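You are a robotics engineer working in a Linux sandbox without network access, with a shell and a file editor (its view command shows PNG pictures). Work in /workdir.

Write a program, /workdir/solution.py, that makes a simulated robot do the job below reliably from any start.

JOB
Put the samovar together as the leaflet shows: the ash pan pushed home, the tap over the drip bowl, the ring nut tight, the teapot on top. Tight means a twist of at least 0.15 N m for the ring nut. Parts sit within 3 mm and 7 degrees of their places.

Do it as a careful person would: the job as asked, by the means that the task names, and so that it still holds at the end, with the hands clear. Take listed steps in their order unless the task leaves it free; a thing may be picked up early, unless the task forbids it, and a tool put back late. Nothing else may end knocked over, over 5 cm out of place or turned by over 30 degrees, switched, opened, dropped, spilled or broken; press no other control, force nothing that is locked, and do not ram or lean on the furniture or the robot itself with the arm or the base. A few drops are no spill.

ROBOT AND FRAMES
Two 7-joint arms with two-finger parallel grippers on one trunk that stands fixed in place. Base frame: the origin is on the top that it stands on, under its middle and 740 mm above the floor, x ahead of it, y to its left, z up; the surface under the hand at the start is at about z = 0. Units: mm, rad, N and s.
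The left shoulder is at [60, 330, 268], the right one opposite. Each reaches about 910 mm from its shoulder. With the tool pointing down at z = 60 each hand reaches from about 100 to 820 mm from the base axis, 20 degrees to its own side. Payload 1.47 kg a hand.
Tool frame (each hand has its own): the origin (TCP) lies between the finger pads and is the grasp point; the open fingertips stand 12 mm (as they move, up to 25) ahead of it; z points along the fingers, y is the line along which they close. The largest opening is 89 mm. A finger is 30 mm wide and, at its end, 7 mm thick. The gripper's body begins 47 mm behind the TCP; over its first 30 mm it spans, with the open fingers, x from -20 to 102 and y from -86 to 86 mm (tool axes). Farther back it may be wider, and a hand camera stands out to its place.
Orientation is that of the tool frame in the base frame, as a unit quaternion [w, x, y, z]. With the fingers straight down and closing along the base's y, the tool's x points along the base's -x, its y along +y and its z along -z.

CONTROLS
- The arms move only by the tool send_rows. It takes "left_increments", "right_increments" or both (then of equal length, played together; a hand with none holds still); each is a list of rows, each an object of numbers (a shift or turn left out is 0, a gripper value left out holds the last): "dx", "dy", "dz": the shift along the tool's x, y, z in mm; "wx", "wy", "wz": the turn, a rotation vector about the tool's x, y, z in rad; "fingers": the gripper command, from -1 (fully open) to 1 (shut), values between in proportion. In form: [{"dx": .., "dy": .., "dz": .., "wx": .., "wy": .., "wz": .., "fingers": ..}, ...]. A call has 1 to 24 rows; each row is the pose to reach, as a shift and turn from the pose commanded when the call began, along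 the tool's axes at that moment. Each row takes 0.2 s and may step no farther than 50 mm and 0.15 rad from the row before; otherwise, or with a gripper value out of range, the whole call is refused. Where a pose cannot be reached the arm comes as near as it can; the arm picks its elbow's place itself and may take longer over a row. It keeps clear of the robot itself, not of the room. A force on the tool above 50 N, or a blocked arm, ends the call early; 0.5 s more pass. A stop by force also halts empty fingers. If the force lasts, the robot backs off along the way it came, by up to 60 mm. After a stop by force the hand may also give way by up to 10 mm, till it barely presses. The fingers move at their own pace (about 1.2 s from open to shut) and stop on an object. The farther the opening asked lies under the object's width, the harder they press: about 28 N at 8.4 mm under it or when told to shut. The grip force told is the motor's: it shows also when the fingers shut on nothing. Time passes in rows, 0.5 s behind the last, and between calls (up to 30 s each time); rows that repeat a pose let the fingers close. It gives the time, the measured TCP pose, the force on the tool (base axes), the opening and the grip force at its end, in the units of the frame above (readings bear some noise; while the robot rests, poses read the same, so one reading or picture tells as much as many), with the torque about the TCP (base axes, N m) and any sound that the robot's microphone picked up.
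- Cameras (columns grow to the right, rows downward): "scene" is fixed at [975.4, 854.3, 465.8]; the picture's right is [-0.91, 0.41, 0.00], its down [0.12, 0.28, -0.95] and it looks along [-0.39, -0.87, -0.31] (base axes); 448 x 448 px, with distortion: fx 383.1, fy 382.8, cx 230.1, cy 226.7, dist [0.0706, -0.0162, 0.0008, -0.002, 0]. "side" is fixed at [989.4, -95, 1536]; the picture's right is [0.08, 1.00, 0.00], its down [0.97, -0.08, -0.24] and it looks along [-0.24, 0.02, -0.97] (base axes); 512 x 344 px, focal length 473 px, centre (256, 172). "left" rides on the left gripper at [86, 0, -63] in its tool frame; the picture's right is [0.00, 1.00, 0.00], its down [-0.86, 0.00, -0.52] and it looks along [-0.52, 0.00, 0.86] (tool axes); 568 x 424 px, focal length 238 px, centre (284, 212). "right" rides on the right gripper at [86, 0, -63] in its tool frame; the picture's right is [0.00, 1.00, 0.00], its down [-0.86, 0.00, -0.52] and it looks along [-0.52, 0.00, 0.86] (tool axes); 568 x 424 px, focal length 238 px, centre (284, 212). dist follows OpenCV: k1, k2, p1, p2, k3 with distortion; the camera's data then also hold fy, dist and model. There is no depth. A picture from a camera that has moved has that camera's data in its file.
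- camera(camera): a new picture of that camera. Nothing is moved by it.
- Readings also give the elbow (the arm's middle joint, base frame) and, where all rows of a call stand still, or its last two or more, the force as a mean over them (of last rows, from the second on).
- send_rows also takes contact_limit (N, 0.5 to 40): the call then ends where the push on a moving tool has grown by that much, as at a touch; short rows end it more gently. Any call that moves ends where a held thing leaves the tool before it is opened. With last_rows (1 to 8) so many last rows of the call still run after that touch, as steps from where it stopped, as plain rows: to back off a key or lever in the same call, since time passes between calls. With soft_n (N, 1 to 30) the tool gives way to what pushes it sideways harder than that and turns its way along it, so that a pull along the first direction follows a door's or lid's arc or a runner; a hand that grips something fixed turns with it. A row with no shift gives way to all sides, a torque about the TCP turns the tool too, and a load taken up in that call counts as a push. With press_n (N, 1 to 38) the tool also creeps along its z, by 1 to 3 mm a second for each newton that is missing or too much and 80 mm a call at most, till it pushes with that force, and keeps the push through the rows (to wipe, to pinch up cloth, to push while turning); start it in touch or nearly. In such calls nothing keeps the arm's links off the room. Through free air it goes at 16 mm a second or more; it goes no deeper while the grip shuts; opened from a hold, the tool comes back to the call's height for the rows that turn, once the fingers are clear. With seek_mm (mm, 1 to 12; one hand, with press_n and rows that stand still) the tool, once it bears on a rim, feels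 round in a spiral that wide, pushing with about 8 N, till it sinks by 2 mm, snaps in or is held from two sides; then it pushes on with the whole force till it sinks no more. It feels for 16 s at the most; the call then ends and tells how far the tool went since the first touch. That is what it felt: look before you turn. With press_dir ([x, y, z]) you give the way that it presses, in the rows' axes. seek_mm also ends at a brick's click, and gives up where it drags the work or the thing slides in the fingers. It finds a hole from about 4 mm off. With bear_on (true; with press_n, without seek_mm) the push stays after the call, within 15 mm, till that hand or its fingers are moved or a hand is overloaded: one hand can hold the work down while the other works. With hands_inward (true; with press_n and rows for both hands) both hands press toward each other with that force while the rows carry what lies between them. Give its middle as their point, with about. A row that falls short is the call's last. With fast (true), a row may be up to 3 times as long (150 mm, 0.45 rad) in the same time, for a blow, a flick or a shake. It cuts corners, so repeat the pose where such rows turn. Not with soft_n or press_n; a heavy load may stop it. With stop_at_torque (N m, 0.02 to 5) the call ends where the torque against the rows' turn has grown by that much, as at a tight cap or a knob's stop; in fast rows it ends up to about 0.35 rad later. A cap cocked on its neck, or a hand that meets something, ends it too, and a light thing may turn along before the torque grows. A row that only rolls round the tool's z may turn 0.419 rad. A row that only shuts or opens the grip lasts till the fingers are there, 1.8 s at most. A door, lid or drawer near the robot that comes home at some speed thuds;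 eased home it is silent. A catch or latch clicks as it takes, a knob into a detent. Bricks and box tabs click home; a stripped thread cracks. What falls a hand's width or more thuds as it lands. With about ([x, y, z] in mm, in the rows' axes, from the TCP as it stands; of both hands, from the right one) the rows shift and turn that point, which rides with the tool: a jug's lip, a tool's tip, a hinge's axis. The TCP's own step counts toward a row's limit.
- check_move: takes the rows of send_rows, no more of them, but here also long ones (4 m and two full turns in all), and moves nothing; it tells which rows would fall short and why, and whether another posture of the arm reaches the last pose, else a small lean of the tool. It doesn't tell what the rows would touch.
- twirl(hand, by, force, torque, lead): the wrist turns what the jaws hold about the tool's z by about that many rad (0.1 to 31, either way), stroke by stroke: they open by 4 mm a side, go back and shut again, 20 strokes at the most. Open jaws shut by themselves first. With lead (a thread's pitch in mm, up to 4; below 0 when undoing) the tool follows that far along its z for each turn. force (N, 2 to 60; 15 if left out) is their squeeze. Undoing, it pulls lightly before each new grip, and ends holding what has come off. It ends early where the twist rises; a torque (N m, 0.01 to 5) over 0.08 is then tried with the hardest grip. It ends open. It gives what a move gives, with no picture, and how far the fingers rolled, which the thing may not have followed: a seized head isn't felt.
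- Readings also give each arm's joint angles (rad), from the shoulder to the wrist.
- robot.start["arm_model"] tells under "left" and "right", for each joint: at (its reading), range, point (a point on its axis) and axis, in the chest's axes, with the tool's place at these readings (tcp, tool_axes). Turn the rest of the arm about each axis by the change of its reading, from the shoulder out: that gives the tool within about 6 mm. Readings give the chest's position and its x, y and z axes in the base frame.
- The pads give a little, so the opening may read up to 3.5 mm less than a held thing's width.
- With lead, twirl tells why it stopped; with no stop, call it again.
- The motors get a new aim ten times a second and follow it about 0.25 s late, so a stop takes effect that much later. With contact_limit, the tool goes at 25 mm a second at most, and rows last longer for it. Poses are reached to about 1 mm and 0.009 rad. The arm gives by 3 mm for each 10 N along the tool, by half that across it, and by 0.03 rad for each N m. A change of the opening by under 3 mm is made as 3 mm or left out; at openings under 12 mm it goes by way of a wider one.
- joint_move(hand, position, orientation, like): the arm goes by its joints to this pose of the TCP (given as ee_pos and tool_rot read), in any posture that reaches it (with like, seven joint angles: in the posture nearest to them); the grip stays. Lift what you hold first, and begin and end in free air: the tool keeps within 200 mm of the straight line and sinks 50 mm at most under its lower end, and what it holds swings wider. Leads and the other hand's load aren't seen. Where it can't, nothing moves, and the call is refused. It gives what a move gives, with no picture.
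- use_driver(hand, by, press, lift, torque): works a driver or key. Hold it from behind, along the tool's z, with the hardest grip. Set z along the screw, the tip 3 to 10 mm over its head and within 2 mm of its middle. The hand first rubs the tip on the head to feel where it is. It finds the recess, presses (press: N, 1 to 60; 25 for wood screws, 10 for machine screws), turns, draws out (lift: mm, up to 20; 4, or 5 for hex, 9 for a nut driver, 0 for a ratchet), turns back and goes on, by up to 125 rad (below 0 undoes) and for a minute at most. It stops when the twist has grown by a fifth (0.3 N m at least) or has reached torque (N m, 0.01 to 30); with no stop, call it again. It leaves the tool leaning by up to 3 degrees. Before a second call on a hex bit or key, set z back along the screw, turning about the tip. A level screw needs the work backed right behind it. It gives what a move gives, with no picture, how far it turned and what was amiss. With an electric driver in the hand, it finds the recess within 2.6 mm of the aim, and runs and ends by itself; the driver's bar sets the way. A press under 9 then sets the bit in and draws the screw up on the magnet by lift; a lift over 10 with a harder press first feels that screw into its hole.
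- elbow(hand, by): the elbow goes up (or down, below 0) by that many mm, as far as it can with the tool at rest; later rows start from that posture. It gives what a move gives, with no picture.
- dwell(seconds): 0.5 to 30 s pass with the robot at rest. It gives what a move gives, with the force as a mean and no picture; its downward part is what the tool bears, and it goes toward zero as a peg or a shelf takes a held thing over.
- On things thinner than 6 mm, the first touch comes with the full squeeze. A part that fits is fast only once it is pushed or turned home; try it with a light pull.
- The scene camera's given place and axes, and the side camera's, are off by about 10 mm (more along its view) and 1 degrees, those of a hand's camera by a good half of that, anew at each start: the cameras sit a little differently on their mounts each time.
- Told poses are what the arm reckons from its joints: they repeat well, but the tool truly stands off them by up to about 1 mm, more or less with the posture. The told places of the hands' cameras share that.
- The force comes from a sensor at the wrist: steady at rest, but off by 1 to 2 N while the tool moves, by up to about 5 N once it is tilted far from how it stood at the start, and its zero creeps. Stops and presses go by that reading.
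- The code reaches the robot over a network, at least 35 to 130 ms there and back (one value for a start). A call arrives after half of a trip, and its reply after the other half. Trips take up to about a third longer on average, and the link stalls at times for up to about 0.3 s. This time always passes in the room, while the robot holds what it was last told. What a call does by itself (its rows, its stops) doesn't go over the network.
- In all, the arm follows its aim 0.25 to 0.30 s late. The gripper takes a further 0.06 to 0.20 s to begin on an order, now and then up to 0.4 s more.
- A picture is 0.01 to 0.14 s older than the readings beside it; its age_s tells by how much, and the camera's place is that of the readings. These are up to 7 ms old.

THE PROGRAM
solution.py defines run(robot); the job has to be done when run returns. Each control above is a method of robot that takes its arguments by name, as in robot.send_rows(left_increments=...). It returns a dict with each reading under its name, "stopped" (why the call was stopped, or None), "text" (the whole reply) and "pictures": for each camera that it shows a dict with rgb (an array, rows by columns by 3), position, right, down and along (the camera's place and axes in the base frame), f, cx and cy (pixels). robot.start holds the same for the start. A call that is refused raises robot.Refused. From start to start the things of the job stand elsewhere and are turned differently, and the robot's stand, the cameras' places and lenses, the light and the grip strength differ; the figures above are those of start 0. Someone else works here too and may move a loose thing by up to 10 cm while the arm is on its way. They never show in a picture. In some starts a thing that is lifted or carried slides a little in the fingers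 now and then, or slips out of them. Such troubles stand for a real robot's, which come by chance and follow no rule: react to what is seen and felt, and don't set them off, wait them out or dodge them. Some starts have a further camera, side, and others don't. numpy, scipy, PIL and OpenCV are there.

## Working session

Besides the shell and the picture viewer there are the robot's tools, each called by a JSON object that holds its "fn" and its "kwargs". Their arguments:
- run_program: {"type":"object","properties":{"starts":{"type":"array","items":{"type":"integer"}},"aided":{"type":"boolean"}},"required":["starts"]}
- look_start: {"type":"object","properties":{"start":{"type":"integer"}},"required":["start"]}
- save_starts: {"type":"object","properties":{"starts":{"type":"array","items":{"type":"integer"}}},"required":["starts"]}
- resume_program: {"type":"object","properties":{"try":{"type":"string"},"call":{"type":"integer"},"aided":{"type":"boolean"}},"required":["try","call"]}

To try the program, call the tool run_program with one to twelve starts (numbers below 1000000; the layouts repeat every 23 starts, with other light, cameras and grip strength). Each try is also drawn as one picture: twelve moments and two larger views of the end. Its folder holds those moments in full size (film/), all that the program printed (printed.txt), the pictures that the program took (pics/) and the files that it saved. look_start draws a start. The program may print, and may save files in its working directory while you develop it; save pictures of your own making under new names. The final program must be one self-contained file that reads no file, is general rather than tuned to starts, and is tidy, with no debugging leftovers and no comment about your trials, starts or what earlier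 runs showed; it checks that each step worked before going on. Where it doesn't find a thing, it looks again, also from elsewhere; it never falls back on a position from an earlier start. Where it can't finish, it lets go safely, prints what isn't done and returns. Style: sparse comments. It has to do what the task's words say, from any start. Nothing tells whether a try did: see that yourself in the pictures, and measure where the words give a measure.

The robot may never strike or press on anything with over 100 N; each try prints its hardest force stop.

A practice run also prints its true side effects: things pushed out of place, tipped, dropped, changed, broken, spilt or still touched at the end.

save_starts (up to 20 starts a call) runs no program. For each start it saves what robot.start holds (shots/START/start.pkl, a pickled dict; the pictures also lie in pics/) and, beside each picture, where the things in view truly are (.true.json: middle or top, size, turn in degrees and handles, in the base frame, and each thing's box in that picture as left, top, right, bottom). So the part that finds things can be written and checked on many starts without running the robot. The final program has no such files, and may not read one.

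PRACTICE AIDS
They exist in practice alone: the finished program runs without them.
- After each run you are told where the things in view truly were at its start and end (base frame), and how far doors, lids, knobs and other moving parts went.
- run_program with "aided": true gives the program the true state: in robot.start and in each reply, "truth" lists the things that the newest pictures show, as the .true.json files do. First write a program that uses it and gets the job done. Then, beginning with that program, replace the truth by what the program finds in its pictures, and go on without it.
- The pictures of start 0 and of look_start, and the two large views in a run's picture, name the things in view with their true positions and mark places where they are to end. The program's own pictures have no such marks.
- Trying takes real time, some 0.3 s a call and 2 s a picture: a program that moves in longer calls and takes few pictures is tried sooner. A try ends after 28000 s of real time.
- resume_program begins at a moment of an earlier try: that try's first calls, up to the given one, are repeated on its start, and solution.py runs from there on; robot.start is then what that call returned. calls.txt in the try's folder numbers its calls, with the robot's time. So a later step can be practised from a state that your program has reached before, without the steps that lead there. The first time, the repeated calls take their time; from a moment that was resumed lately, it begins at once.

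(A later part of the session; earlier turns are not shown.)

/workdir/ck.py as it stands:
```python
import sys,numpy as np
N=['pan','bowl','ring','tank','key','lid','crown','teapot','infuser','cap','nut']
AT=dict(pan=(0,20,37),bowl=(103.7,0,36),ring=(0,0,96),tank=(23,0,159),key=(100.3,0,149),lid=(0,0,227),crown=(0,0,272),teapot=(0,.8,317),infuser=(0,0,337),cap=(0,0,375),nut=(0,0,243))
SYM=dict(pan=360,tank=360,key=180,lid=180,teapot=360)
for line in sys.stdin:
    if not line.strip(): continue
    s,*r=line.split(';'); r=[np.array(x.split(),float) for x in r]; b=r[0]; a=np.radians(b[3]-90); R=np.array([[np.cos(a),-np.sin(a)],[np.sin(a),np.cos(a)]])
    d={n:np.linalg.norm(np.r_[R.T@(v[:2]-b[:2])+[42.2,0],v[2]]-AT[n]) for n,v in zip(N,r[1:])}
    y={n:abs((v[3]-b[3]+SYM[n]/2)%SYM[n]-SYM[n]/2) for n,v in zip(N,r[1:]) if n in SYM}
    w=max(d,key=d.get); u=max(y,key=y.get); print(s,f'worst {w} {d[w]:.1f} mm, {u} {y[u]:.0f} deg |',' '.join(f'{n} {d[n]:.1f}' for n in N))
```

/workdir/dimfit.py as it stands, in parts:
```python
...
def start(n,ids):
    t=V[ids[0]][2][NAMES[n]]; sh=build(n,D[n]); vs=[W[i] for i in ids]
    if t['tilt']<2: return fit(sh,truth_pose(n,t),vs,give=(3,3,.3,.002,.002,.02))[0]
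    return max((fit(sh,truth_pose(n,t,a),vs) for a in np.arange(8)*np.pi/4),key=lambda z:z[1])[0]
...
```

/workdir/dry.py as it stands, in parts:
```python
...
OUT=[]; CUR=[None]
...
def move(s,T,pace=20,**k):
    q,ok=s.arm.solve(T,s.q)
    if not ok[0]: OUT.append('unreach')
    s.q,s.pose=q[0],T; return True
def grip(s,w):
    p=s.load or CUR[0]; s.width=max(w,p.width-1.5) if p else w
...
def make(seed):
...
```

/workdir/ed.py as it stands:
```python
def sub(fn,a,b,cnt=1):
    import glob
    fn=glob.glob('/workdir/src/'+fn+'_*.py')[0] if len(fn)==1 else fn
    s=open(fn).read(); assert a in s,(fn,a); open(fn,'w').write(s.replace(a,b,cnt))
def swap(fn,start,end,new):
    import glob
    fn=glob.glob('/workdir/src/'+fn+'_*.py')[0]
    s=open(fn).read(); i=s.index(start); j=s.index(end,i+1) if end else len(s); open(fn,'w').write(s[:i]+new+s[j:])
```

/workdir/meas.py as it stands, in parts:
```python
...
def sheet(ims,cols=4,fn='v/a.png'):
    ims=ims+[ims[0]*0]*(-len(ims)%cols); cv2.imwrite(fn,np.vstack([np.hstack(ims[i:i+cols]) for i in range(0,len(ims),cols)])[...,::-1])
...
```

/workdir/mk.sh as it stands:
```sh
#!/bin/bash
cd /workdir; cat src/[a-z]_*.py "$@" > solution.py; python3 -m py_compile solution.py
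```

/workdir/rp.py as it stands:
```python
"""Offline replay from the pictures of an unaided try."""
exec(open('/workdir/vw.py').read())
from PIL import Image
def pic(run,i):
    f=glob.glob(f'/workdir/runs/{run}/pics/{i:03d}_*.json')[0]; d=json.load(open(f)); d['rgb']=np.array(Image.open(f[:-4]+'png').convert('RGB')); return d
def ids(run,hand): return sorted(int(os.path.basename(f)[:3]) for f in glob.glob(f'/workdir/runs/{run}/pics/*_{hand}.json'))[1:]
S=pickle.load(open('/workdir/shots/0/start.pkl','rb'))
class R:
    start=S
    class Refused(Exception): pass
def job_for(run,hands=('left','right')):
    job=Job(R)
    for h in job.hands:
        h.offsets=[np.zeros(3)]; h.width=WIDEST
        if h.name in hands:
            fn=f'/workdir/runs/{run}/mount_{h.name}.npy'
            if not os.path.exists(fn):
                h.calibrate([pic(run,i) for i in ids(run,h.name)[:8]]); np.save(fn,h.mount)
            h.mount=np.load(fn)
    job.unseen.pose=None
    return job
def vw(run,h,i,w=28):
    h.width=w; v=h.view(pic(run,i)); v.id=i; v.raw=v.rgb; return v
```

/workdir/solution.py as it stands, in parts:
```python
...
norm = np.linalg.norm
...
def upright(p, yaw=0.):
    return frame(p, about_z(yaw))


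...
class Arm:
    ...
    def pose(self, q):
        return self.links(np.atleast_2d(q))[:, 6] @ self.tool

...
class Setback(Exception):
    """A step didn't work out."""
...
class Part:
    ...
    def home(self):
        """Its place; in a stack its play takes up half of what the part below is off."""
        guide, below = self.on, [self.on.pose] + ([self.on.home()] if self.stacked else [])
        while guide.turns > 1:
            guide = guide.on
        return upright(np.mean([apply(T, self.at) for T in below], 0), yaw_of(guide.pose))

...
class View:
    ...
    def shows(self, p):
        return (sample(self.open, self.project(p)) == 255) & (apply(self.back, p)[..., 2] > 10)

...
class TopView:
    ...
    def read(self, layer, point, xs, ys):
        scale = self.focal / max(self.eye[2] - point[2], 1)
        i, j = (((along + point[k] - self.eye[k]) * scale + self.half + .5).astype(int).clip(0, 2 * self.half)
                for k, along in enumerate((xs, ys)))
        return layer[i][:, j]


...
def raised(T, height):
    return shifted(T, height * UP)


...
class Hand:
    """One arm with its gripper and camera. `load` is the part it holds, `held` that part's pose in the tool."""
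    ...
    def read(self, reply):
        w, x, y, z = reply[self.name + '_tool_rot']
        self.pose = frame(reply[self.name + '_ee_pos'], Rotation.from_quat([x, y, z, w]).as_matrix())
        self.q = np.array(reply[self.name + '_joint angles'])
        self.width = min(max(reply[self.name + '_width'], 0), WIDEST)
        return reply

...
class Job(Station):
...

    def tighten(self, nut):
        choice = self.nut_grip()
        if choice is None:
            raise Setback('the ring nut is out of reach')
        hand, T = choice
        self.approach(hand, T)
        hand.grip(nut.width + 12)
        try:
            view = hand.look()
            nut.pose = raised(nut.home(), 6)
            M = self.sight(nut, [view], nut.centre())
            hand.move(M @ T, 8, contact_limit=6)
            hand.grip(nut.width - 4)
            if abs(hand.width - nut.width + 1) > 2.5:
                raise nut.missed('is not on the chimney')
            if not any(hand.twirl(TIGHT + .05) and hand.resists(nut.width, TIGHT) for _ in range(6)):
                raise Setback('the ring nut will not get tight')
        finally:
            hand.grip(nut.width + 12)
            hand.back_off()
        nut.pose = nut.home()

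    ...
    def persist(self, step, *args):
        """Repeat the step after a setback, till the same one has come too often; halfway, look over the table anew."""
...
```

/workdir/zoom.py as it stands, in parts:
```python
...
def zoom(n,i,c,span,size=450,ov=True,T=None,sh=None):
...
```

```bash
cd /workdir; export OMP_NUM_THREADS=1 OPENBLAS_NUM_THREADS=1; cp solution.py solution_035.bak; python3 - <<'EOF'
from ed import *
sub('i', '''    def tighten(self, nut):
''', '''    def rethread(self, hand):
        """Lift a nut that spins freely below its thread, and lower it slowly onto the thread's start."""
        hand.grip(self.nut.width - 10)
        if hand.move(raised(hand.pose, 16), 1, contact_limit=4, soft_n=1.5):
            hand.move(raised(hand.pose, -16), 1, contact_limit=4, soft_n=1.5)

    def tighten(self, nut):
''')
sub('i', '''for _ in range(6)):
                raise Setback('the ring nut will not get tight')
''', '''for _ in range(2)):
                self.rethread(hand)
                raise Setback('the ring nut will not get tight')
''')
EOF
./mk.sh; diff solution_035.bak solution.py; awk 'length>120' solution.py
cat > t11.py <<'EOF'
exec(open('/workdir/dry.py').read().split("if __name__")[0])
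job=make(2); n=[0]; moves=[]
for p in job.parts[:7]: p.pose,p.placed=p.home(),True
def twirl(s,t): n[0]+=1; return n[0]>3
Hand.twirl=twirl; m=Hand.move
Hand.move=lambda s,T,*a,**k:(moves.append((round(T[2,3]-s.pose[2,3]),k)),m(s,T,*a,**k))[1]
job.persist(job.mount,job.nut); print(n,OUT,moves)
EOF
python3 t11.py; md5sum solution.py; rm -rf src_036; cp -r src src_036
```

```text
1991a1992,1997
>     def rethread(self, hand):
>         """Lift a nut that spins freely below its thread, and lower it slowly onto the thread's start."""
>         hand.grip(self.nut.width - 10)
>         if hand.move(raised(hand.pose, 16), 1, contact_limit=4, soft_n=1.5):
>             hand.move(raised(hand.pose, -16), 1, contact_limit=4, soft_n=1.5)
> 
2007c2013,2014
<             if not any(hand.twirl(TIGHT + .05) and hand.resists(nut.width, TIGHT) for _ in range(6)):
---
>             if not any(hand.twirl(TIGHT + .05) and hand.resists(nut.width, TIGHT) for _ in range(2)):
>                 self.rethread(hand)
[4] ['<ring nut: the ring nut will not get tight>'] [(-70, {'contact_limit': 6}), (16, {'contact_limit': 4, 'soft_n': 1.5}), (-16, {'contact_limit': 4, 'soft_n': 1.5}), (25, {}), (45, {}), (-70, {'contact_limit': 6}), (25, {}), (45, {})]
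834bc0b2823d0ad1c37258c2b1516861  solution.py
```

{"fn": "run_program", "kwargs": {"starts": [11025,11026,11028,11029,11030,11031,11032,11045]}}

```text
start 11025: the program ran to its end; ended at 1147 s after 576 calls; force stops 0; side effects: none; picture: runs/036_start11025/film.png
truly, at the start (base frame, mm): samovar base middle [593.0, -125.0, 140.0], turned 90.0 degrees; ash pan middle [595.0, 37.0, 29.0], turned 90.0 degrees; drip bowl middle [420.0, -110.0, 28.0], turned 97.0 degrees; sealing ring middle [655.0, -412.0, 16.0], turned -13.0 degrees; samovar tank middle [513.0, -340.0, 71.0], turned 90.0 degrees; tap key middle [677.0, -281.0, 38.0], turned -115.0 degrees; tank lid middle [463.0, 237.0, 27.0], turned 112.0 degrees; samovar crown middle [545.0, -535.0, 32.0], turned 89.0 degrees; small teapot middle [498.0, 54.0, 45.0], turned -94.0 degrees; tea infuser middle [693.0, 293.0, 35.0], turned -23.0 degrees; teapot lid middle [744.0, 127.0, 34.0], turned 17.0 degrees; ring nut middle [691.0, -542.0, 21.0], turned 12.0 degrees; samovar leaflet middle [234.0, -371.0, 133.0], turned 89.0 degrees; samovar board middle [580.0, -125.0, 14.0], turned 90.0 degrees; turkish delight box middle [286.0, 160.0, 11.0], turned -174.0 degrees; dried mint box middle [280.0, 260.0, 9.0], turned 175.0 degrees
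truly, at the end (base frame, mm): samovar base middle [592.0, -125.0, 140.0], turned 90.0 degrees; ash pan middle [550.0, -105.0, 37.0], turned 90.0 degrees; drip bowl middle [656.0, -125.0, 36.0], turned -120.0 degrees; sealing ring middle [550.0, -126.0, 96.0], turned 40.0 degrees; samovar tank middle [572.0, -125.0, 159.0], turned 91.0 degrees; tap key middle [650.0, -123.0, 149.0], turned -90.0 degrees; tank lid middle [550.0, -126.0, 227.0], turned 91.0 degrees; samovar crown middle [551.0, -126.0, 272.0], turned 120.0 degrees; small teapot middle [551.0, -124.0, 317.0], turned 91.0 degrees; tea infuser middle [551.0, -125.0, 337.0], turned 6.0 degrees; teapot lid middle [552.0, -126.0, 375.0], turned 2.0 degrees; ring nut middle [550.0, -125.0, 243.0], turned 44.0 degrees; samovar leaflet middle [234.0, -371.0, 133.0], turned 89.0 degrees
truly, parts that move: big cooker oven dial turns from 0 (shut) to 260 (open) degrees: 0 at the start, 0 to 0 on the way, 0 at the end
Stopped: no grip for the drip bowl. Not done: drip bowl.

start 11026: the program ran to its end; ended at 935 s after 473 calls; force stops 0; side effects: none; picture: runs/036_start11026/film.png
truly, at the start (base frame, mm): samovar base middle [593.0, -175.0, 140.0], turned 90.0 degrees; ash pan middle [595.0, -13.0, 29.0], turned 90.0 degrees; drip bowl middle [426.0, -165.0, 28.0], turned 49.0 degrees; sealing ring middle [750.0, -156.0, 14.0], turned -126.0 degrees; samovar tank middle [566.0, -391.0, 71.0], turned -13.0 degrees; tap key middle [720.0, -394.0, 38.0], turned -97.0 degrees; tank lid middle [433.0, 238.0, 23.0], turned 21.0 degrees; samovar crown middle [522.0, -632.0, 20.0], turned 133.0 degrees; small teapot middle [438.0, 29.0, 45.0], turned -4.0 degrees; tea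 infuser middle [725.0, 126.0, 35.0], turned 72.0 degrees; teapot lid middle [606.0, 130.0, 34.0], turned -166.0 degrees; ring nut middle [699.0, -578.0, 21.0], turned 134.0 degrees; turkish delight box middle [286.0, 110.0, 11.0], turned -174.0 degrees; dried mint box middle [280.0, 210.0, 9.0], turned 175.0 degrees; fruit leather pack middle [155.0, 130.0, 9.0], turned 172.0 degrees; samovar leaflet middle [312.0, -492.0, 81.0], turned 82.0 degrees
truly, at the end (base frame, mm): samovar base middle [593.0, -175.0, 140.0], turned 90.0 degrees; ash pan middle [549.0, -155.0, 37.0], turned 90.0 degrees; drip bowl middle [654.0, -175.0, 36.0], turned 35.0 degrees; sealing ring middle [551.0, -174.0, 96.0], turned -148.0 degrees; samovar tank middle [573.0, -174.0, 159.0], turned 90.0 degrees; tap key middle [650.0, -174.0, 149.0], turned -90.0 degrees; tank lid middle [550.0, -174.0, 227.0], turned 89.0 degrees; samovar crown middle [551.0, -175.0, 272.0], turned 134.0 degrees; small teapot middle [551.0, -173.0, 317.0], turned 90.0 degrees; tea infuser middle [551.0, -175.0, 337.0], turned 60.0 degrees; teapot lid middle [551.0, -174.0, 375.0], turned 165.0 degrees; ring nut middle [550.0, -175.0, 243.0], turned -180.0 degrees; samovar leaflet middle [312.0, -492.0, 81.0], turned 82.0 degrees

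start 11028: the program ran to its end; ended at 989 s after 511 calls; force stops 0; side effects: none; picture: runs/036_start11028/film.png
truly, at the start (base frame, mm): samovar base middle [543.0, -175.0, 140.0], turned 90.0 degrees; ash pan middle [545.0, -13.0, 29.0], turned 90.0 degrees; drip bowl middle [665.0, 186.0, 28.0], turned 130.0 degrees; sealing ring middle [703.0, -153.0, 14.0], turned -127.0 degrees; samovar tank middle [463.0, -390.0, 71.0], turned 90.0 degrees; tap key middle [584.0, -395.0, 38.0], turned 103.0 degrees; tank lid middle [385.0, 180.0, 27.0], turned 167.0 degrees; samovar crown middle [521.0, -620.0, 28.0], turned -106.0 degrees; small teapot middle [404.0, -17.0, 45.0], turned -22.0 degrees; tea infuser middle [556.0, 233.0, 35.0], turned -98.0 degrees; teapot lid middle [679.0, 60.0, 34.0], turned -76.0 degrees; ring nut middle [604.0, -501.0, 21.0], turned -155.0 degrees; samovar board middle [530.0, -175.0, 14.0], turned 90.0 degrees; samovar leaflet middle [234.0, -416.0, 133.0], turned 92.0 degrees; turkish delight box middle [236.0, 110.0, 11.0], turned -174.0 degrees; dried mint box middle [230.0, 210.0, 9.0], turned 175.0 degrees
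truly, at the end (base frame, mm): samovar base middle [542.0, -175.0, 140.0], turned 90.0 degrees; ash pan middle [500.0, -155.0, 37.0], turned 90.0 degrees; drip bowl middle [605.0, -175.0, 36.0], turned -33.0 degrees; sealing ring middle [500.0, -175.0, 96.0], turned -149.0 degrees; samovar tank middle [522.0, -175.0, 159.0], turned 90.0 degrees; tap key middle [599.0, -175.0, 149.0], turned 89.0 degrees; tank lid middle [499.0, -175.0, 227.0], turned 89.0 degrees; samovar crown middle [501.0, -175.0, 272.0], turned 0.0 degrees; small teapot middle [501.0, -174.0, 317.0], turned 91.0 degrees; tea infuser middle [500.0, -175.0, 337.0], turned -126.0 degrees; teapot lid middle [499.0, -175.0, 375.0], turned -150.0 degrees; ring nut middle [500.0, -175.0, 243.0], turned -106.0 degrees; samovar leaflet middle [234.0, -416.0, 133.0], turned 92.0 degrees
truly, parts that move: big cooker oven dial turns from 0 (shut) to 260 (open) degrees: 0 at the start, 0 to 0 on the way, 0 at the end

start 11029: the program ran to its end; ended at 1021 s after 513 calls; force stops 0; side effects: none; picture: runs/036_start11029/film.png
truly, at the start (base frame, mm): samovar base middle [542.0, -125.0, 140.0], turned 90.0 degrees; ash pan middle [545.0, 36.0, 29.0], turned 90.0 degrees; drip bowl middle [685.0, -39.0, 28.0], turned -176.0 degrees; sealing ring middle [629.0, -536.0, 16.0], turned 147.0 degrees; samovar tank middle [463.0, -340.0, 71.0], turned 90.0 degrees; tap key middle [678.0, -141.0, 38.0], turned -6.0 degrees; tank lid middle [400.0, 257.0, 27.0], turned -132.0 degrees; samovar crown middle [530.0, -551.0, 32.0], turned 83.0 degrees; small teapot middle [384.0, 91.0, 45.0], turned 176.0 degrees; tea infuser middle [603.0, 190.0, 35.0], turned 138.0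 degrees; teapot lid middle [668.0, 290.0, 34.0], turned -149.0 degrees; ring nut middle [677.0, -296.0, 21.0], turned 6.0 degrees; samovar leaflet middle [236.0, -348.0, 133.0], turned 85.0 degrees; turkish delight box middle [236.0, 160.0, 11.0], turned -174.0 degrees; dried mint box middle [230.0, 260.0, 9.0], turned 175.0 degrees; samovar board middle [530.0, -125.0, 14.0], turned 90.0 degrees
truly, at the end (base frame, mm): samovar base middle [542.0, -125.0, 140.0], turned 90.0 degrees; ash pan middle [500.0, -106.0, 37.0], turned 90.0 degrees; drip bowl middle [604.0, -125.0, 36.0], turned 109.0 degrees; sealing ring middle [500.0, -124.0, 96.0], turned 165.0 degrees; samovar tank middle [522.0, -125.0, 159.0], turned 90.0 degrees; tap key middle [600.0, -125.0, 149.0], turned -87.0 degrees; tank lid middle [500.0, -125.0, 227.0], turned -90.0 degrees; samovar crown middle [501.0, -125.0, 272.0], turned 138.0 degrees; small teapot middle [500.0, -123.0, 317.0], turned 89.0 degrees; tea infuser middle [499.0, -124.0, 337.0], turned 122.0 degrees; teapot lid middle [500.0, -124.0, 375.0], turned 103.0 degrees; ring nut middle [500.0, -125.0, 243.0], turned -24.0 degrees
truly, parts that move: big cooker oven dial turns from 0 (shut) to 260 (open) degrees: 0 at the start, 0 to 0 on the way, 0 at the end

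start 11030: the program ran to its end; ended at 1007 s after 507 calls; force stops 0; side effects: none; picture: runs/036_start11030/film.png
truly, at the start (base frame, mm): samovar base middle [592.0, -175.0, 140.0], turned 90.0 degrees; ash pan middle [595.0, -14.0, 29.0], turned 90.0 degrees; drip bowl middle [742.0, -196.0, 28.0], turned 88.0 degrees; sealing ring middle [723.0, -309.0, 16.0], turned 21.0 degrees; samovar tank middle [513.0, -390.0, 71.0], turned 90.0 degrees; tap key middle [632.0, -393.0, 38.0], turned -118.0 degrees; tank lid middle [465.0, 177.0, 27.0], turned 81.0 degrees; samovar crown middle [499.0, -604.0, 32.0], turned -19.0 degrees; small teapot middle [422.0, -92.0, 45.0], turned 102.0 degrees; tea infuser middle [655.0, 99.0, 35.0], turned 94.0 degrees; teapot lid middle [692.0, 215.0, 34.0], turned 178.0 degrees; ring nut middle [694.0, -534.0, 21.0], turned 152.0 degrees; turkish delight box middle [286.0, 110.0, 11.0], turned -174.0 degrees; dried mint box middle [280.0, 210.0, 9.0], turned 175.0 degrees; fruit leather pack middle [155.0, 130.0, 9.0], turned 172.0 degrees; samovar leaflet middle [266.0, -423.0, 133.0], turned 96.0 degrees
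truly, at the end (base frame, mm): samovar base middle [593.0, -174.0, 140.0], turned 90.0 degrees; ash pan middle [549.0, -155.0, 37.0], turned 90.0 degrees; drip bowl middle [655.0, -175.0, 36.0], turned -166.0 degrees; sealing ring middle [551.0, -175.0, 96.0], turned 24.0 degrees; samovar tank middle [572.0, -174.0, 159.0], turned 91.0 degrees; tap key middle [650.0, -173.0, 149.0], turned -90.0 degrees; tank lid middle [550.0, -175.0, 227.0], turned -88.0 degrees; samovar crown middle [550.0, -174.0, 272.0], turned 30.0 degrees; small teapot middle [551.0, -174.0, 317.0], turned 91.0 degrees; tea infuser middle [550.0, -175.0, 337.0], turned 84.0 degrees; teapot lid middle [550.0, -174.0, 375.0], turned 44.0 degrees; ring nut middle [550.0, -175.0, 243.0], turned -155.0 degrees; samovar leaflet middle [266.0, -423.0, 133.0], turned 96.0 degrees

start 11031: the program ran to its end; ended at 1029 s after 488 calls; force stops 0; side effects: none; picture: runs/036_start11031/film.png
truly, at the start (base frame, mm): samovar base middle [503.0, -82.0, 140.0], turned -82.0 degrees; ash pan middle [584.0, 80.0, 29.0], turned 12.0 degrees; drip bowl middle [707.0, 101.0, 24.0], turned 31.0 degrees; sealing ring middle [670.0, -239.0, 16.0], turned 161.0 degrees; samovar tank middle [463.0, -290.0, 71.0], turned 90.0 degrees; tap key middle [652.0, -322.0, 38.0], turned 149.0 degrees; tank lid middle [403.0, 273.0, 27.0], turned -11.0 degrees; samovar crown middle [530.0, -526.0, 26.0], turned 74.0 degrees; small teapot middle [414.0, 124.0, 45.0], turned 178.0 degrees; tea infuser middle [580.0, 205.0, 35.0], turned 90.0 degrees; teapot lid middle [643.0, 283.0, 34.0], turned -143.0 degrees; ring nut middle [690.0, -453.0, 21.0], turned 104.0 degrees; samovar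 leaflet middle [234.0, -316.0, 133.0], turned 90.0 degrees; samovar board middle [530.0, -75.0, 14.0], turned 90.0 degrees; turkish delight box middle [236.0, 210.0, 11.0], turned -174.0 degrees; dried mint box middle [230.0, 310.0, 9.0], turned 175.0 degrees
truly, at the end (base frame, mm): samovar base middle [503.0, -82.0, 140.0], turned -82.0 degrees; ash pan middle [549.0, -96.0, 37.0], turned -82.0 degrees; drip bowl middle [442.0, -90.0, 36.0], turned 20.0 degrees; sealing ring middle [545.0, -77.0, 96.0], turned 153.0 degrees; samovar tank middle [523.0, -79.0, 159.0], turned -82.0 degrees; tap key middle [446.0, -90.0, 149.0], turned 98.0 degrees; tank lid middle [545.0, -76.0, 227.0], turned 97.0 degrees; samovar crown middle [546.0, -76.0, 272.0], turned -173.0 degrees; small teapot middle [547.0, -77.0, 317.0], turned -84.0 degrees; tea infuser middle [545.0, -76.0, 337.0], turned 36.0 degrees; teapot lid middle [546.0, -77.0, 375.0], turned -107.0 degrees; ring nut middle [545.0, -77.0, 243.0], turned 155.0 degrees
truly, parts that move: big cooker oven dial turns from 0 (shut) to 260 (open) degrees: 0 at the start, 0 to 0 on the way, 0 at the end

start 11032: the program ran to its end; ended at 947 s after 488 calls; force stops 0; side effects: none; picture: runs/036_start11032/film.png
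truly, at the start (base frame, mm): samovar base middle [549.0, -171.0, 140.0], turned 90.0 degrees; ash pan middle [587.0, 20.0, 29.0], turned 16.0 degrees; drip bowl middle [688.0, 69.0, 28.0], turned -86.0 degrees; sealing ring middle [623.0, -298.0, 16.0], turned -63.0 degrees; samovar tank middle [469.0, -386.0, 71.0], turned 90.0 degrees; tap key middle [656.0, -418.0, 38.0], turned -136.0 degrees; tank lid middle [444.0, 230.0, 27.0], turned -133.0 degrees; samovar crown middle [528.0, -556.0, 32.0], turned 90.0 degrees; small teapot middle [425.0, -12.0, 45.0], turned 178.0 degrees; tea infuser middle [587.0, 170.0, 35.0], turned 85.0 degrees; teapot lid middle [693.0, 186.0, 34.0], turned 102.0 degrees; ring nut middle [682.0, -572.0, 21.0], turned 122.0 degrees; turkish delight box middle [236.0, 110.0, 11.0], turned -174.0 degrees; dried mint box middle [230.0, 210.0, 9.0], turned 175.0 degrees; samovar board middle [536.0, -171.0, 14.0], turned 90.0 degrees; samovar leaflet middle [231.0, -420.0, 133.0], turned 86.0 degrees
truly, at the end (base frame, mm): samovar base middle [548.0, -171.0, 140.0], turned 90.0 degrees; ash pan middle [505.0, -152.0, 37.0], turned 90.0 degrees; drip bowl middle [611.0, -170.0, 36.0], turned 24.0 degrees; sealing ring middle [505.0, -171.0, 96.0], turned -92.0 degrees; samovar tank middle [529.0, -171.0, 159.0], turned 90.0 degrees; tap key middle [606.0, -170.0, 149.0], turned -89.0 degrees; tank lid middle [505.0, -170.0, 227.0], turned 89.0 degrees; samovar crown middle [506.0, -171.0, 272.0], turned 136.0 degrees; small teapot middle [506.0, -169.0, 317.0], turned 91.0 degrees; tea infuser middle [506.0, -171.0, 337.0], turned 57.0 degrees; teapot lid middle [506.0, -172.0, 375.0], turned 133.0 degrees; ring nut middle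 [505.0, -171.0, 243.0], turned 178.0 degrees; samovar leaflet middle [231.0, -420.0, 133.0], turned 86.0 degrees
truly, parts that move: big cooker oven dial turns from 0 (shut) to 260 (open) degrees: 0 at the start, 0 to 0 on the way, 0 at the end

start 11045: the program ran to its end; ended at 840 s after 427 calls; force stops 0; side effects: none; picture: runs/036_start11045/film.png
truly, at the start (base frame, mm): samovar base middle [592.0, 175.0, 140.0], turned 90.0 degrees; ash pan middle [610.0, 336.0, 29.0], turned -29.0 degrees; drip bowl middle [756.0, 251.0, 24.0], turned -7.0 degrees; sealing ring middle [741.0, -77.0, 16.0], turned 58.0 degrees; samovar tank middle [513.0, -40.0, 71.0], turned 90.0 degrees; tap key middle [664.0, -15.0, 38.0], turned -176.0 degrees; tank lid middle [455.0, 545.0, 27.0], turned -77.0 degrees; samovar crown middle [519.0, -223.0, 32.0], turned 58.0 degrees; small teapot middle [480.0, 361.0, 45.0], turned 90.0 degrees; tea infuser middle [728.0, 455.0, 35.0], turned 27.0 degrees; teapot lid middle [716.0, 571.0, 34.0], turned -30.0 degrees; ring nut middle [700.0, -215.0, 21.0], turned 136.0 degrees; samovar leaflet middle [236.0, -51.0, 133.0], turned 98.0 degrees; turkish delight box middle [286.0, 460.0, 11.0], turned -174.0 degrees; dried mint box middle [280.0, 560.0, 9.0], turned 175.0 degrees; samovar board middle [580.0, 175.0, 14.0], turned 90.0 degrees
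truly, at the end (base frame, mm): samovar base middle [592.0, 175.0, 140.0], turned 90.0 degrees; ash pan middle [549.0, 195.0, 37.0], turned 90.0 degrees; drip bowl middle [655.0, 175.0, 36.0], turned -96.0 degrees; sealing ring middle [550.0, 175.0, 96.0], turned 103.0 degrees; samovar tank middle [572.0, 175.0, 159.0], turned 90.0 degrees; tap key middle [650.0, 175.0, 149.0], turned -89.0 degrees; tank lid middle [550.0, 174.0, 227.0], turned -89.0 degrees; samovar crown middle [550.0, 174.0, 272.0], turned 90.0 degrees; small teapot middle [550.0, 175.0, 317.0], turned 90.0 degrees; tea infuser middle [550.0, 174.0, 337.0], turned 1.0 degrees; teapot lid middle [552.0, 175.0, 375.0], turned -59.0 degrees; ring nut middle [550.0, 175.0, 243.0], turned 149.0 degrees
```

```bash
cd /workdir; export OMP_NUM_THREADS=1 OPENBLAS_NUM_THREADS=1; python3 ck.py <<'EOF'
11023;593 -118 140 90;550 -99 37 90;656 -118 36 0;551 -118 96 0;574 -118 159 91;652 -116 149 -89;551 -118 227 -89;551 -118 272 0;551 -118 317 91;551 -118 337 0;552 -118 375 0;551 -118 243 0
11024;593 -125 140 90;551 -105 37 90;654 -125 36 0;550 -124 96 0;573 -125 159 89;651 -126 149 -90;550 -124 227 -91;550 -124 272 0;550 -122 317 90;550 -124 337 0;550 -125 375 0;550 -125 243 0
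11025;592 -125 140 90;550 -105 37 90;656 -125 36 0;550 -126 96 0;572 -125 159 91;650 -123 149 -90;550 -126 227 91;551 -126 272 0;551 -124 317 91;551 -125 337 0;552 -126 375 0;550 -125 243 0
11026;593 -175 140 90;549 -155 37 90;654 -175 36 0;551 -174 96 0;573 -174 159 90;650 -174 149 -90;550 -174 227 89;551 -175 272 0;551 -173 317 90;551 -175 337 0;551 -174 375 0;550 -175 243 0
11028;542 -175 140 90;500 -155 37 90;605 -175 36 0;500 -175 96 0;522 -175 159 90;599 -175 149 89;499 -175 227 89;501 -175 272 0;501 -174 317 91;500 -175 337 0;499 -175 375 0;500 -175 243 0
11029;542 -125 140 90;500 -106 37 90;604 -125 36 0;500 -124 96 0;522 -125 159 90;600 -125 149 -87;500 -125 227 -90;501 -125 272 0;500 -123 317 89;499 -124 337 0;500 -124 375 0;500 -125 243 0
11030;593 -174 140 90;549 -155 37 90;655 -175 36 0;551 -175 96 0;572 -174 159 91;650 -173 149 -90;550 -175 227 -88;550 -174 272 0;551 -174 317 91;550 -175 337 0;550 -174 375 0;550 -175 243 0
11031;503 -82 140 -82;549 -96 37 -82;442 -90 36 0;545 -77 96 0;523 -79 159 -82;446 -90 149 98;545 -76 227 97;546 -76 272 0;547 -77 317 -84;545 -76 337 0;546 -77 375 0;545 -77 243 0
11032;548 -171 140 90;505 -152 37 90;611 -170 36 0;505 -171 96 0;529 -171 159 90;606 -170 149 -89;505 -170 227 89;506 -171 272 0;506 -169 317 91;506 -171 337 0;506 -172 375 0;505 -171 243 0
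11045;592 175 140 90;549 195 37 90;655 175 36 0;550 175 96 0;572 175 159 90;650 175 149 -89;550 174 227 -89;550 174 272 0;550 175 317 90;550 174 337 0;552 175 375 0;550 175 243 0
EOF
grep -c twirl runs/036*/calls.txt; grep . runs/036*/printed.txt; md5sum solution.py runs/036_start11025/solution.py
cat > t12.py <<'EOF'
exec(open('/workdir/rp.py').read())
run='036_start11025'; job=job_for(run); bowl=job.parts[1]
L=sorted([(i,0) for i in ids(run,'left')]+[(i,1) for i in ids(run,'right')]); c=np.array([654,-125,36.]); ims=[]
for i,k in L[-26:]:
    v=vw(run,job.hands[k],i,30)
    if norm(v.eye-c)<300 and v.shows(c[None])[0]: ims.append(zoom(v,c,110,[(bowl.shape,upright([654,-125,19.5]))],400,6))
W=[]
for s in (11025,11026,11028,11029,11030,11031,11032,11045):
    W.append(np.array(Image.open(sorted(glob.glob(f'/workdir/runs/036_start{s}/film/*.png'))[-1]).convert('RGB').resize((400,400))))
sheet(W+ims[-4:],4)
EOF
python3 t12.py
```

```text
11023 worst key 2.2 mm, tank 1 deg | pan 1.3 bowl 1.5 ring 0.2 tank 0.2 key 2.2 lid 0.2 crown 0.2 teapot 0.8 infuser 0.2 cap 1.2 nut 0.2
11024 worst teapot 2.3 mm, tank 1 deg | pan 0.2 bowl 0.5 ring 1.3 tank 0.8 key 1.0 lid 1.3 crown 1.3 teapot 2.3 infuser 1.3 cap 0.8 nut 0.8
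11025 worst bowl 2.5 mm, tank 1 deg | pan 0.2 bowl 2.5 ring 1.0 tank 0.8 key 2.0 lid 1.0 crown 1.6 teapot 1.2 infuser 1.2 cap 2.4 nut 0.2
11026 worst pan 1.8 mm, lid 1 deg | pan 1.8 bowl 0.5 ring 1.0 tank 1.3 key 1.5 lid 1.3 crown 0.2 teapot 1.2 infuser 0.2 cap 1.0 nut 0.8
11028 worst bowl 1.5 mm, key 1 deg | pan 0.2 bowl 1.5 ring 0.2 tank 0.8 key 1.1 lid 0.8 crown 1.2 teapot 1.2 infuser 0.2 cap 0.8 nut 0.2
11029 worst infuser 1.3 mm, key 3 deg | pan 1.0 bowl 0.5 ring 1.0 tank 0.8 key 0.1 lid 0.2 crown 1.2 teapot 1.2 infuser 1.3 cap 1.0 nut 0.2
11030 worst pan 2.1 mm, lid 2 deg | pan 2.1 bowl 1.1 ring 1.0 tank 1.8 key 1.5 lid 1.3 crown 0.8 teapot 0.8 infuser 1.3 cap 0.8 nut 1.3
11031 worst teapot 2.1 mm, teapot 2 deg | pan 1.4 bowl 0.6 ring 0.9 tank 1.0 key 0.5 lid 0.2 crown 1.2 teapot 2.1 infuser 0.2 cap 1.5 nut 0.9
11032 worst bowl 1.8 mm, key 1 deg | pan 1.3 bowl 1.8 ring 0.8 tank 0.2 key 1.0 lid 1.3 crown 0.2 teapot 1.2 infuser 0.2 cap 1.0 nut 0.8
11045 worst cap 2.2 mm, key 1 deg | pan 0.8 bowl 1.5 ring 0.2 tank 0.8 key 0.1 lid 1.0 crown 1.0 teapot 0.8 infuser 1.0 cap 2.2 nut 0.2
runs/036_start11025/calls.txt:2
runs/036_start11026/calls.txt:2
runs/036_start11028/calls.txt:2
runs/036_start11029/calls.txt:2
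runs/036_start11030/calls.txt:2
runs/036_start11031/calls.txt:2
runs/036_start11032/calls.txt:2
runs/036_start11045/calls.txt:2
runs/036_start11025/printed.txt:Stopped: no grip for the drip bowl. Not done: drip bowl.
834bc0b2823d0ad1c37258c2b1516861  solution.py
834bc0b2823d0ad1c37258c2b1516861  runs/036_start11025/solution.py
```

View /workdir/v/a.png

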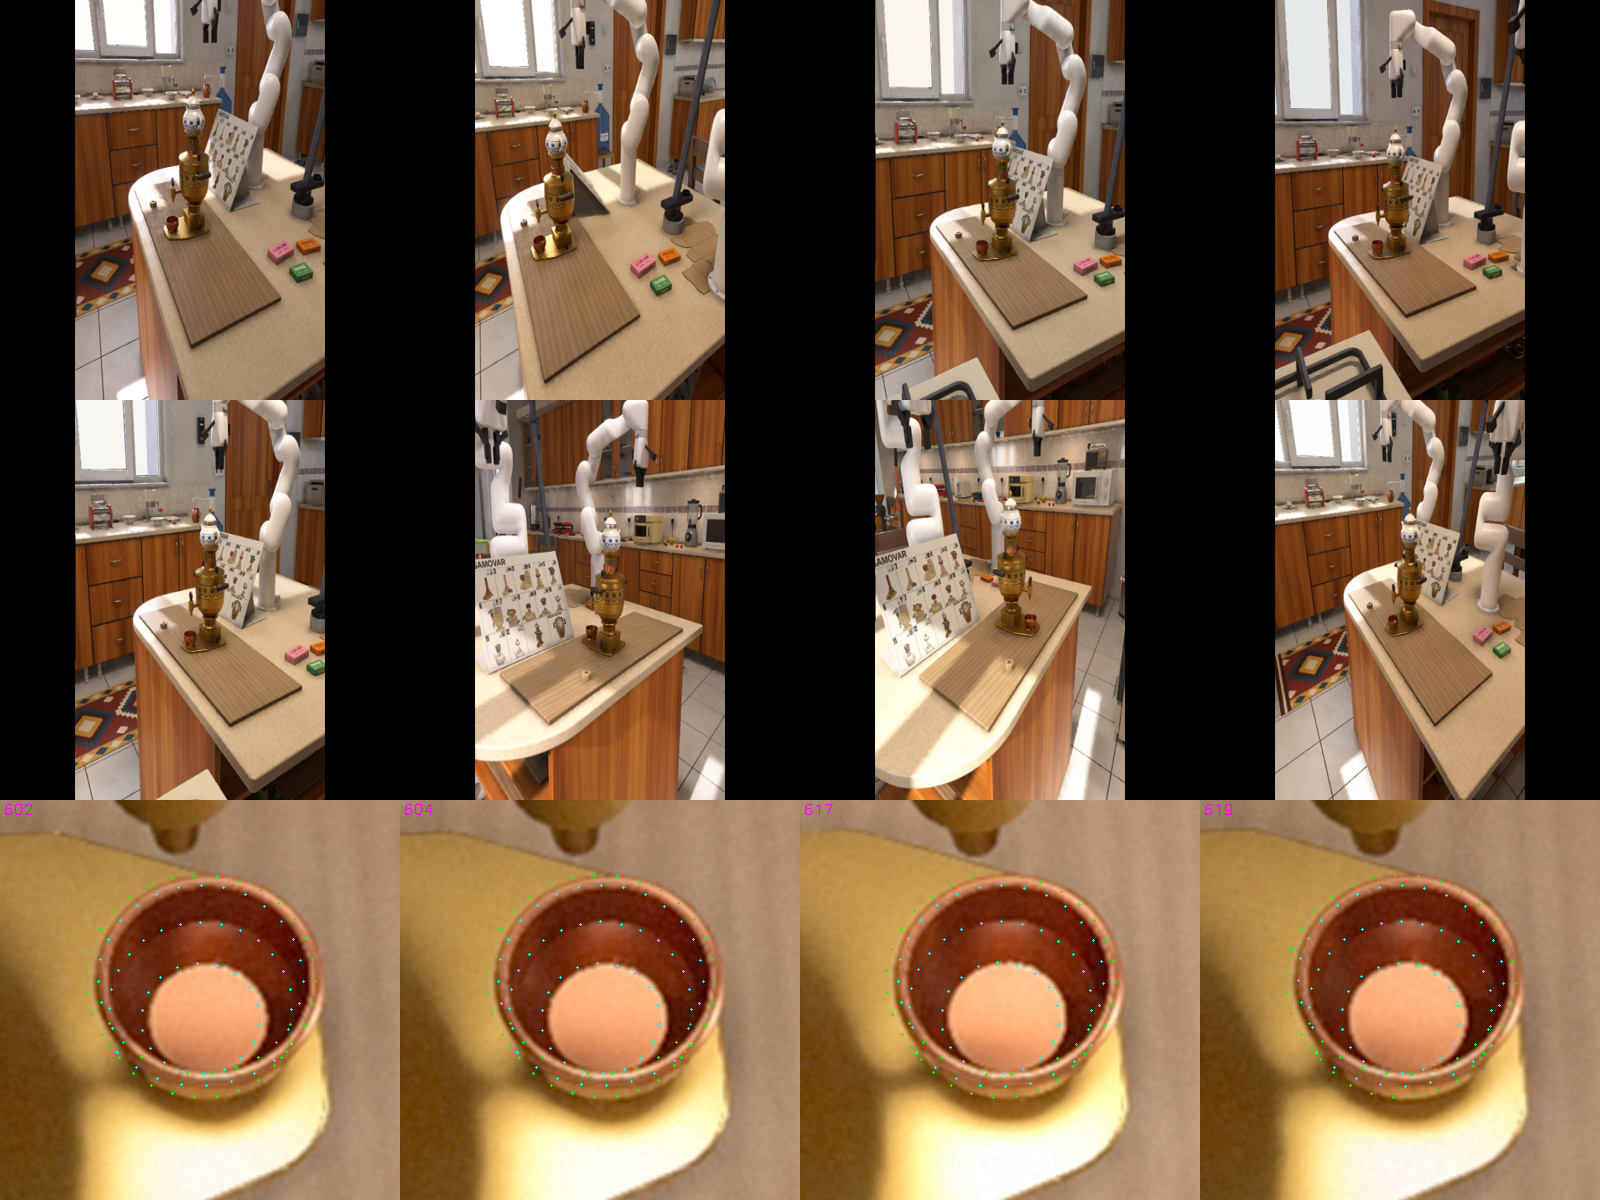

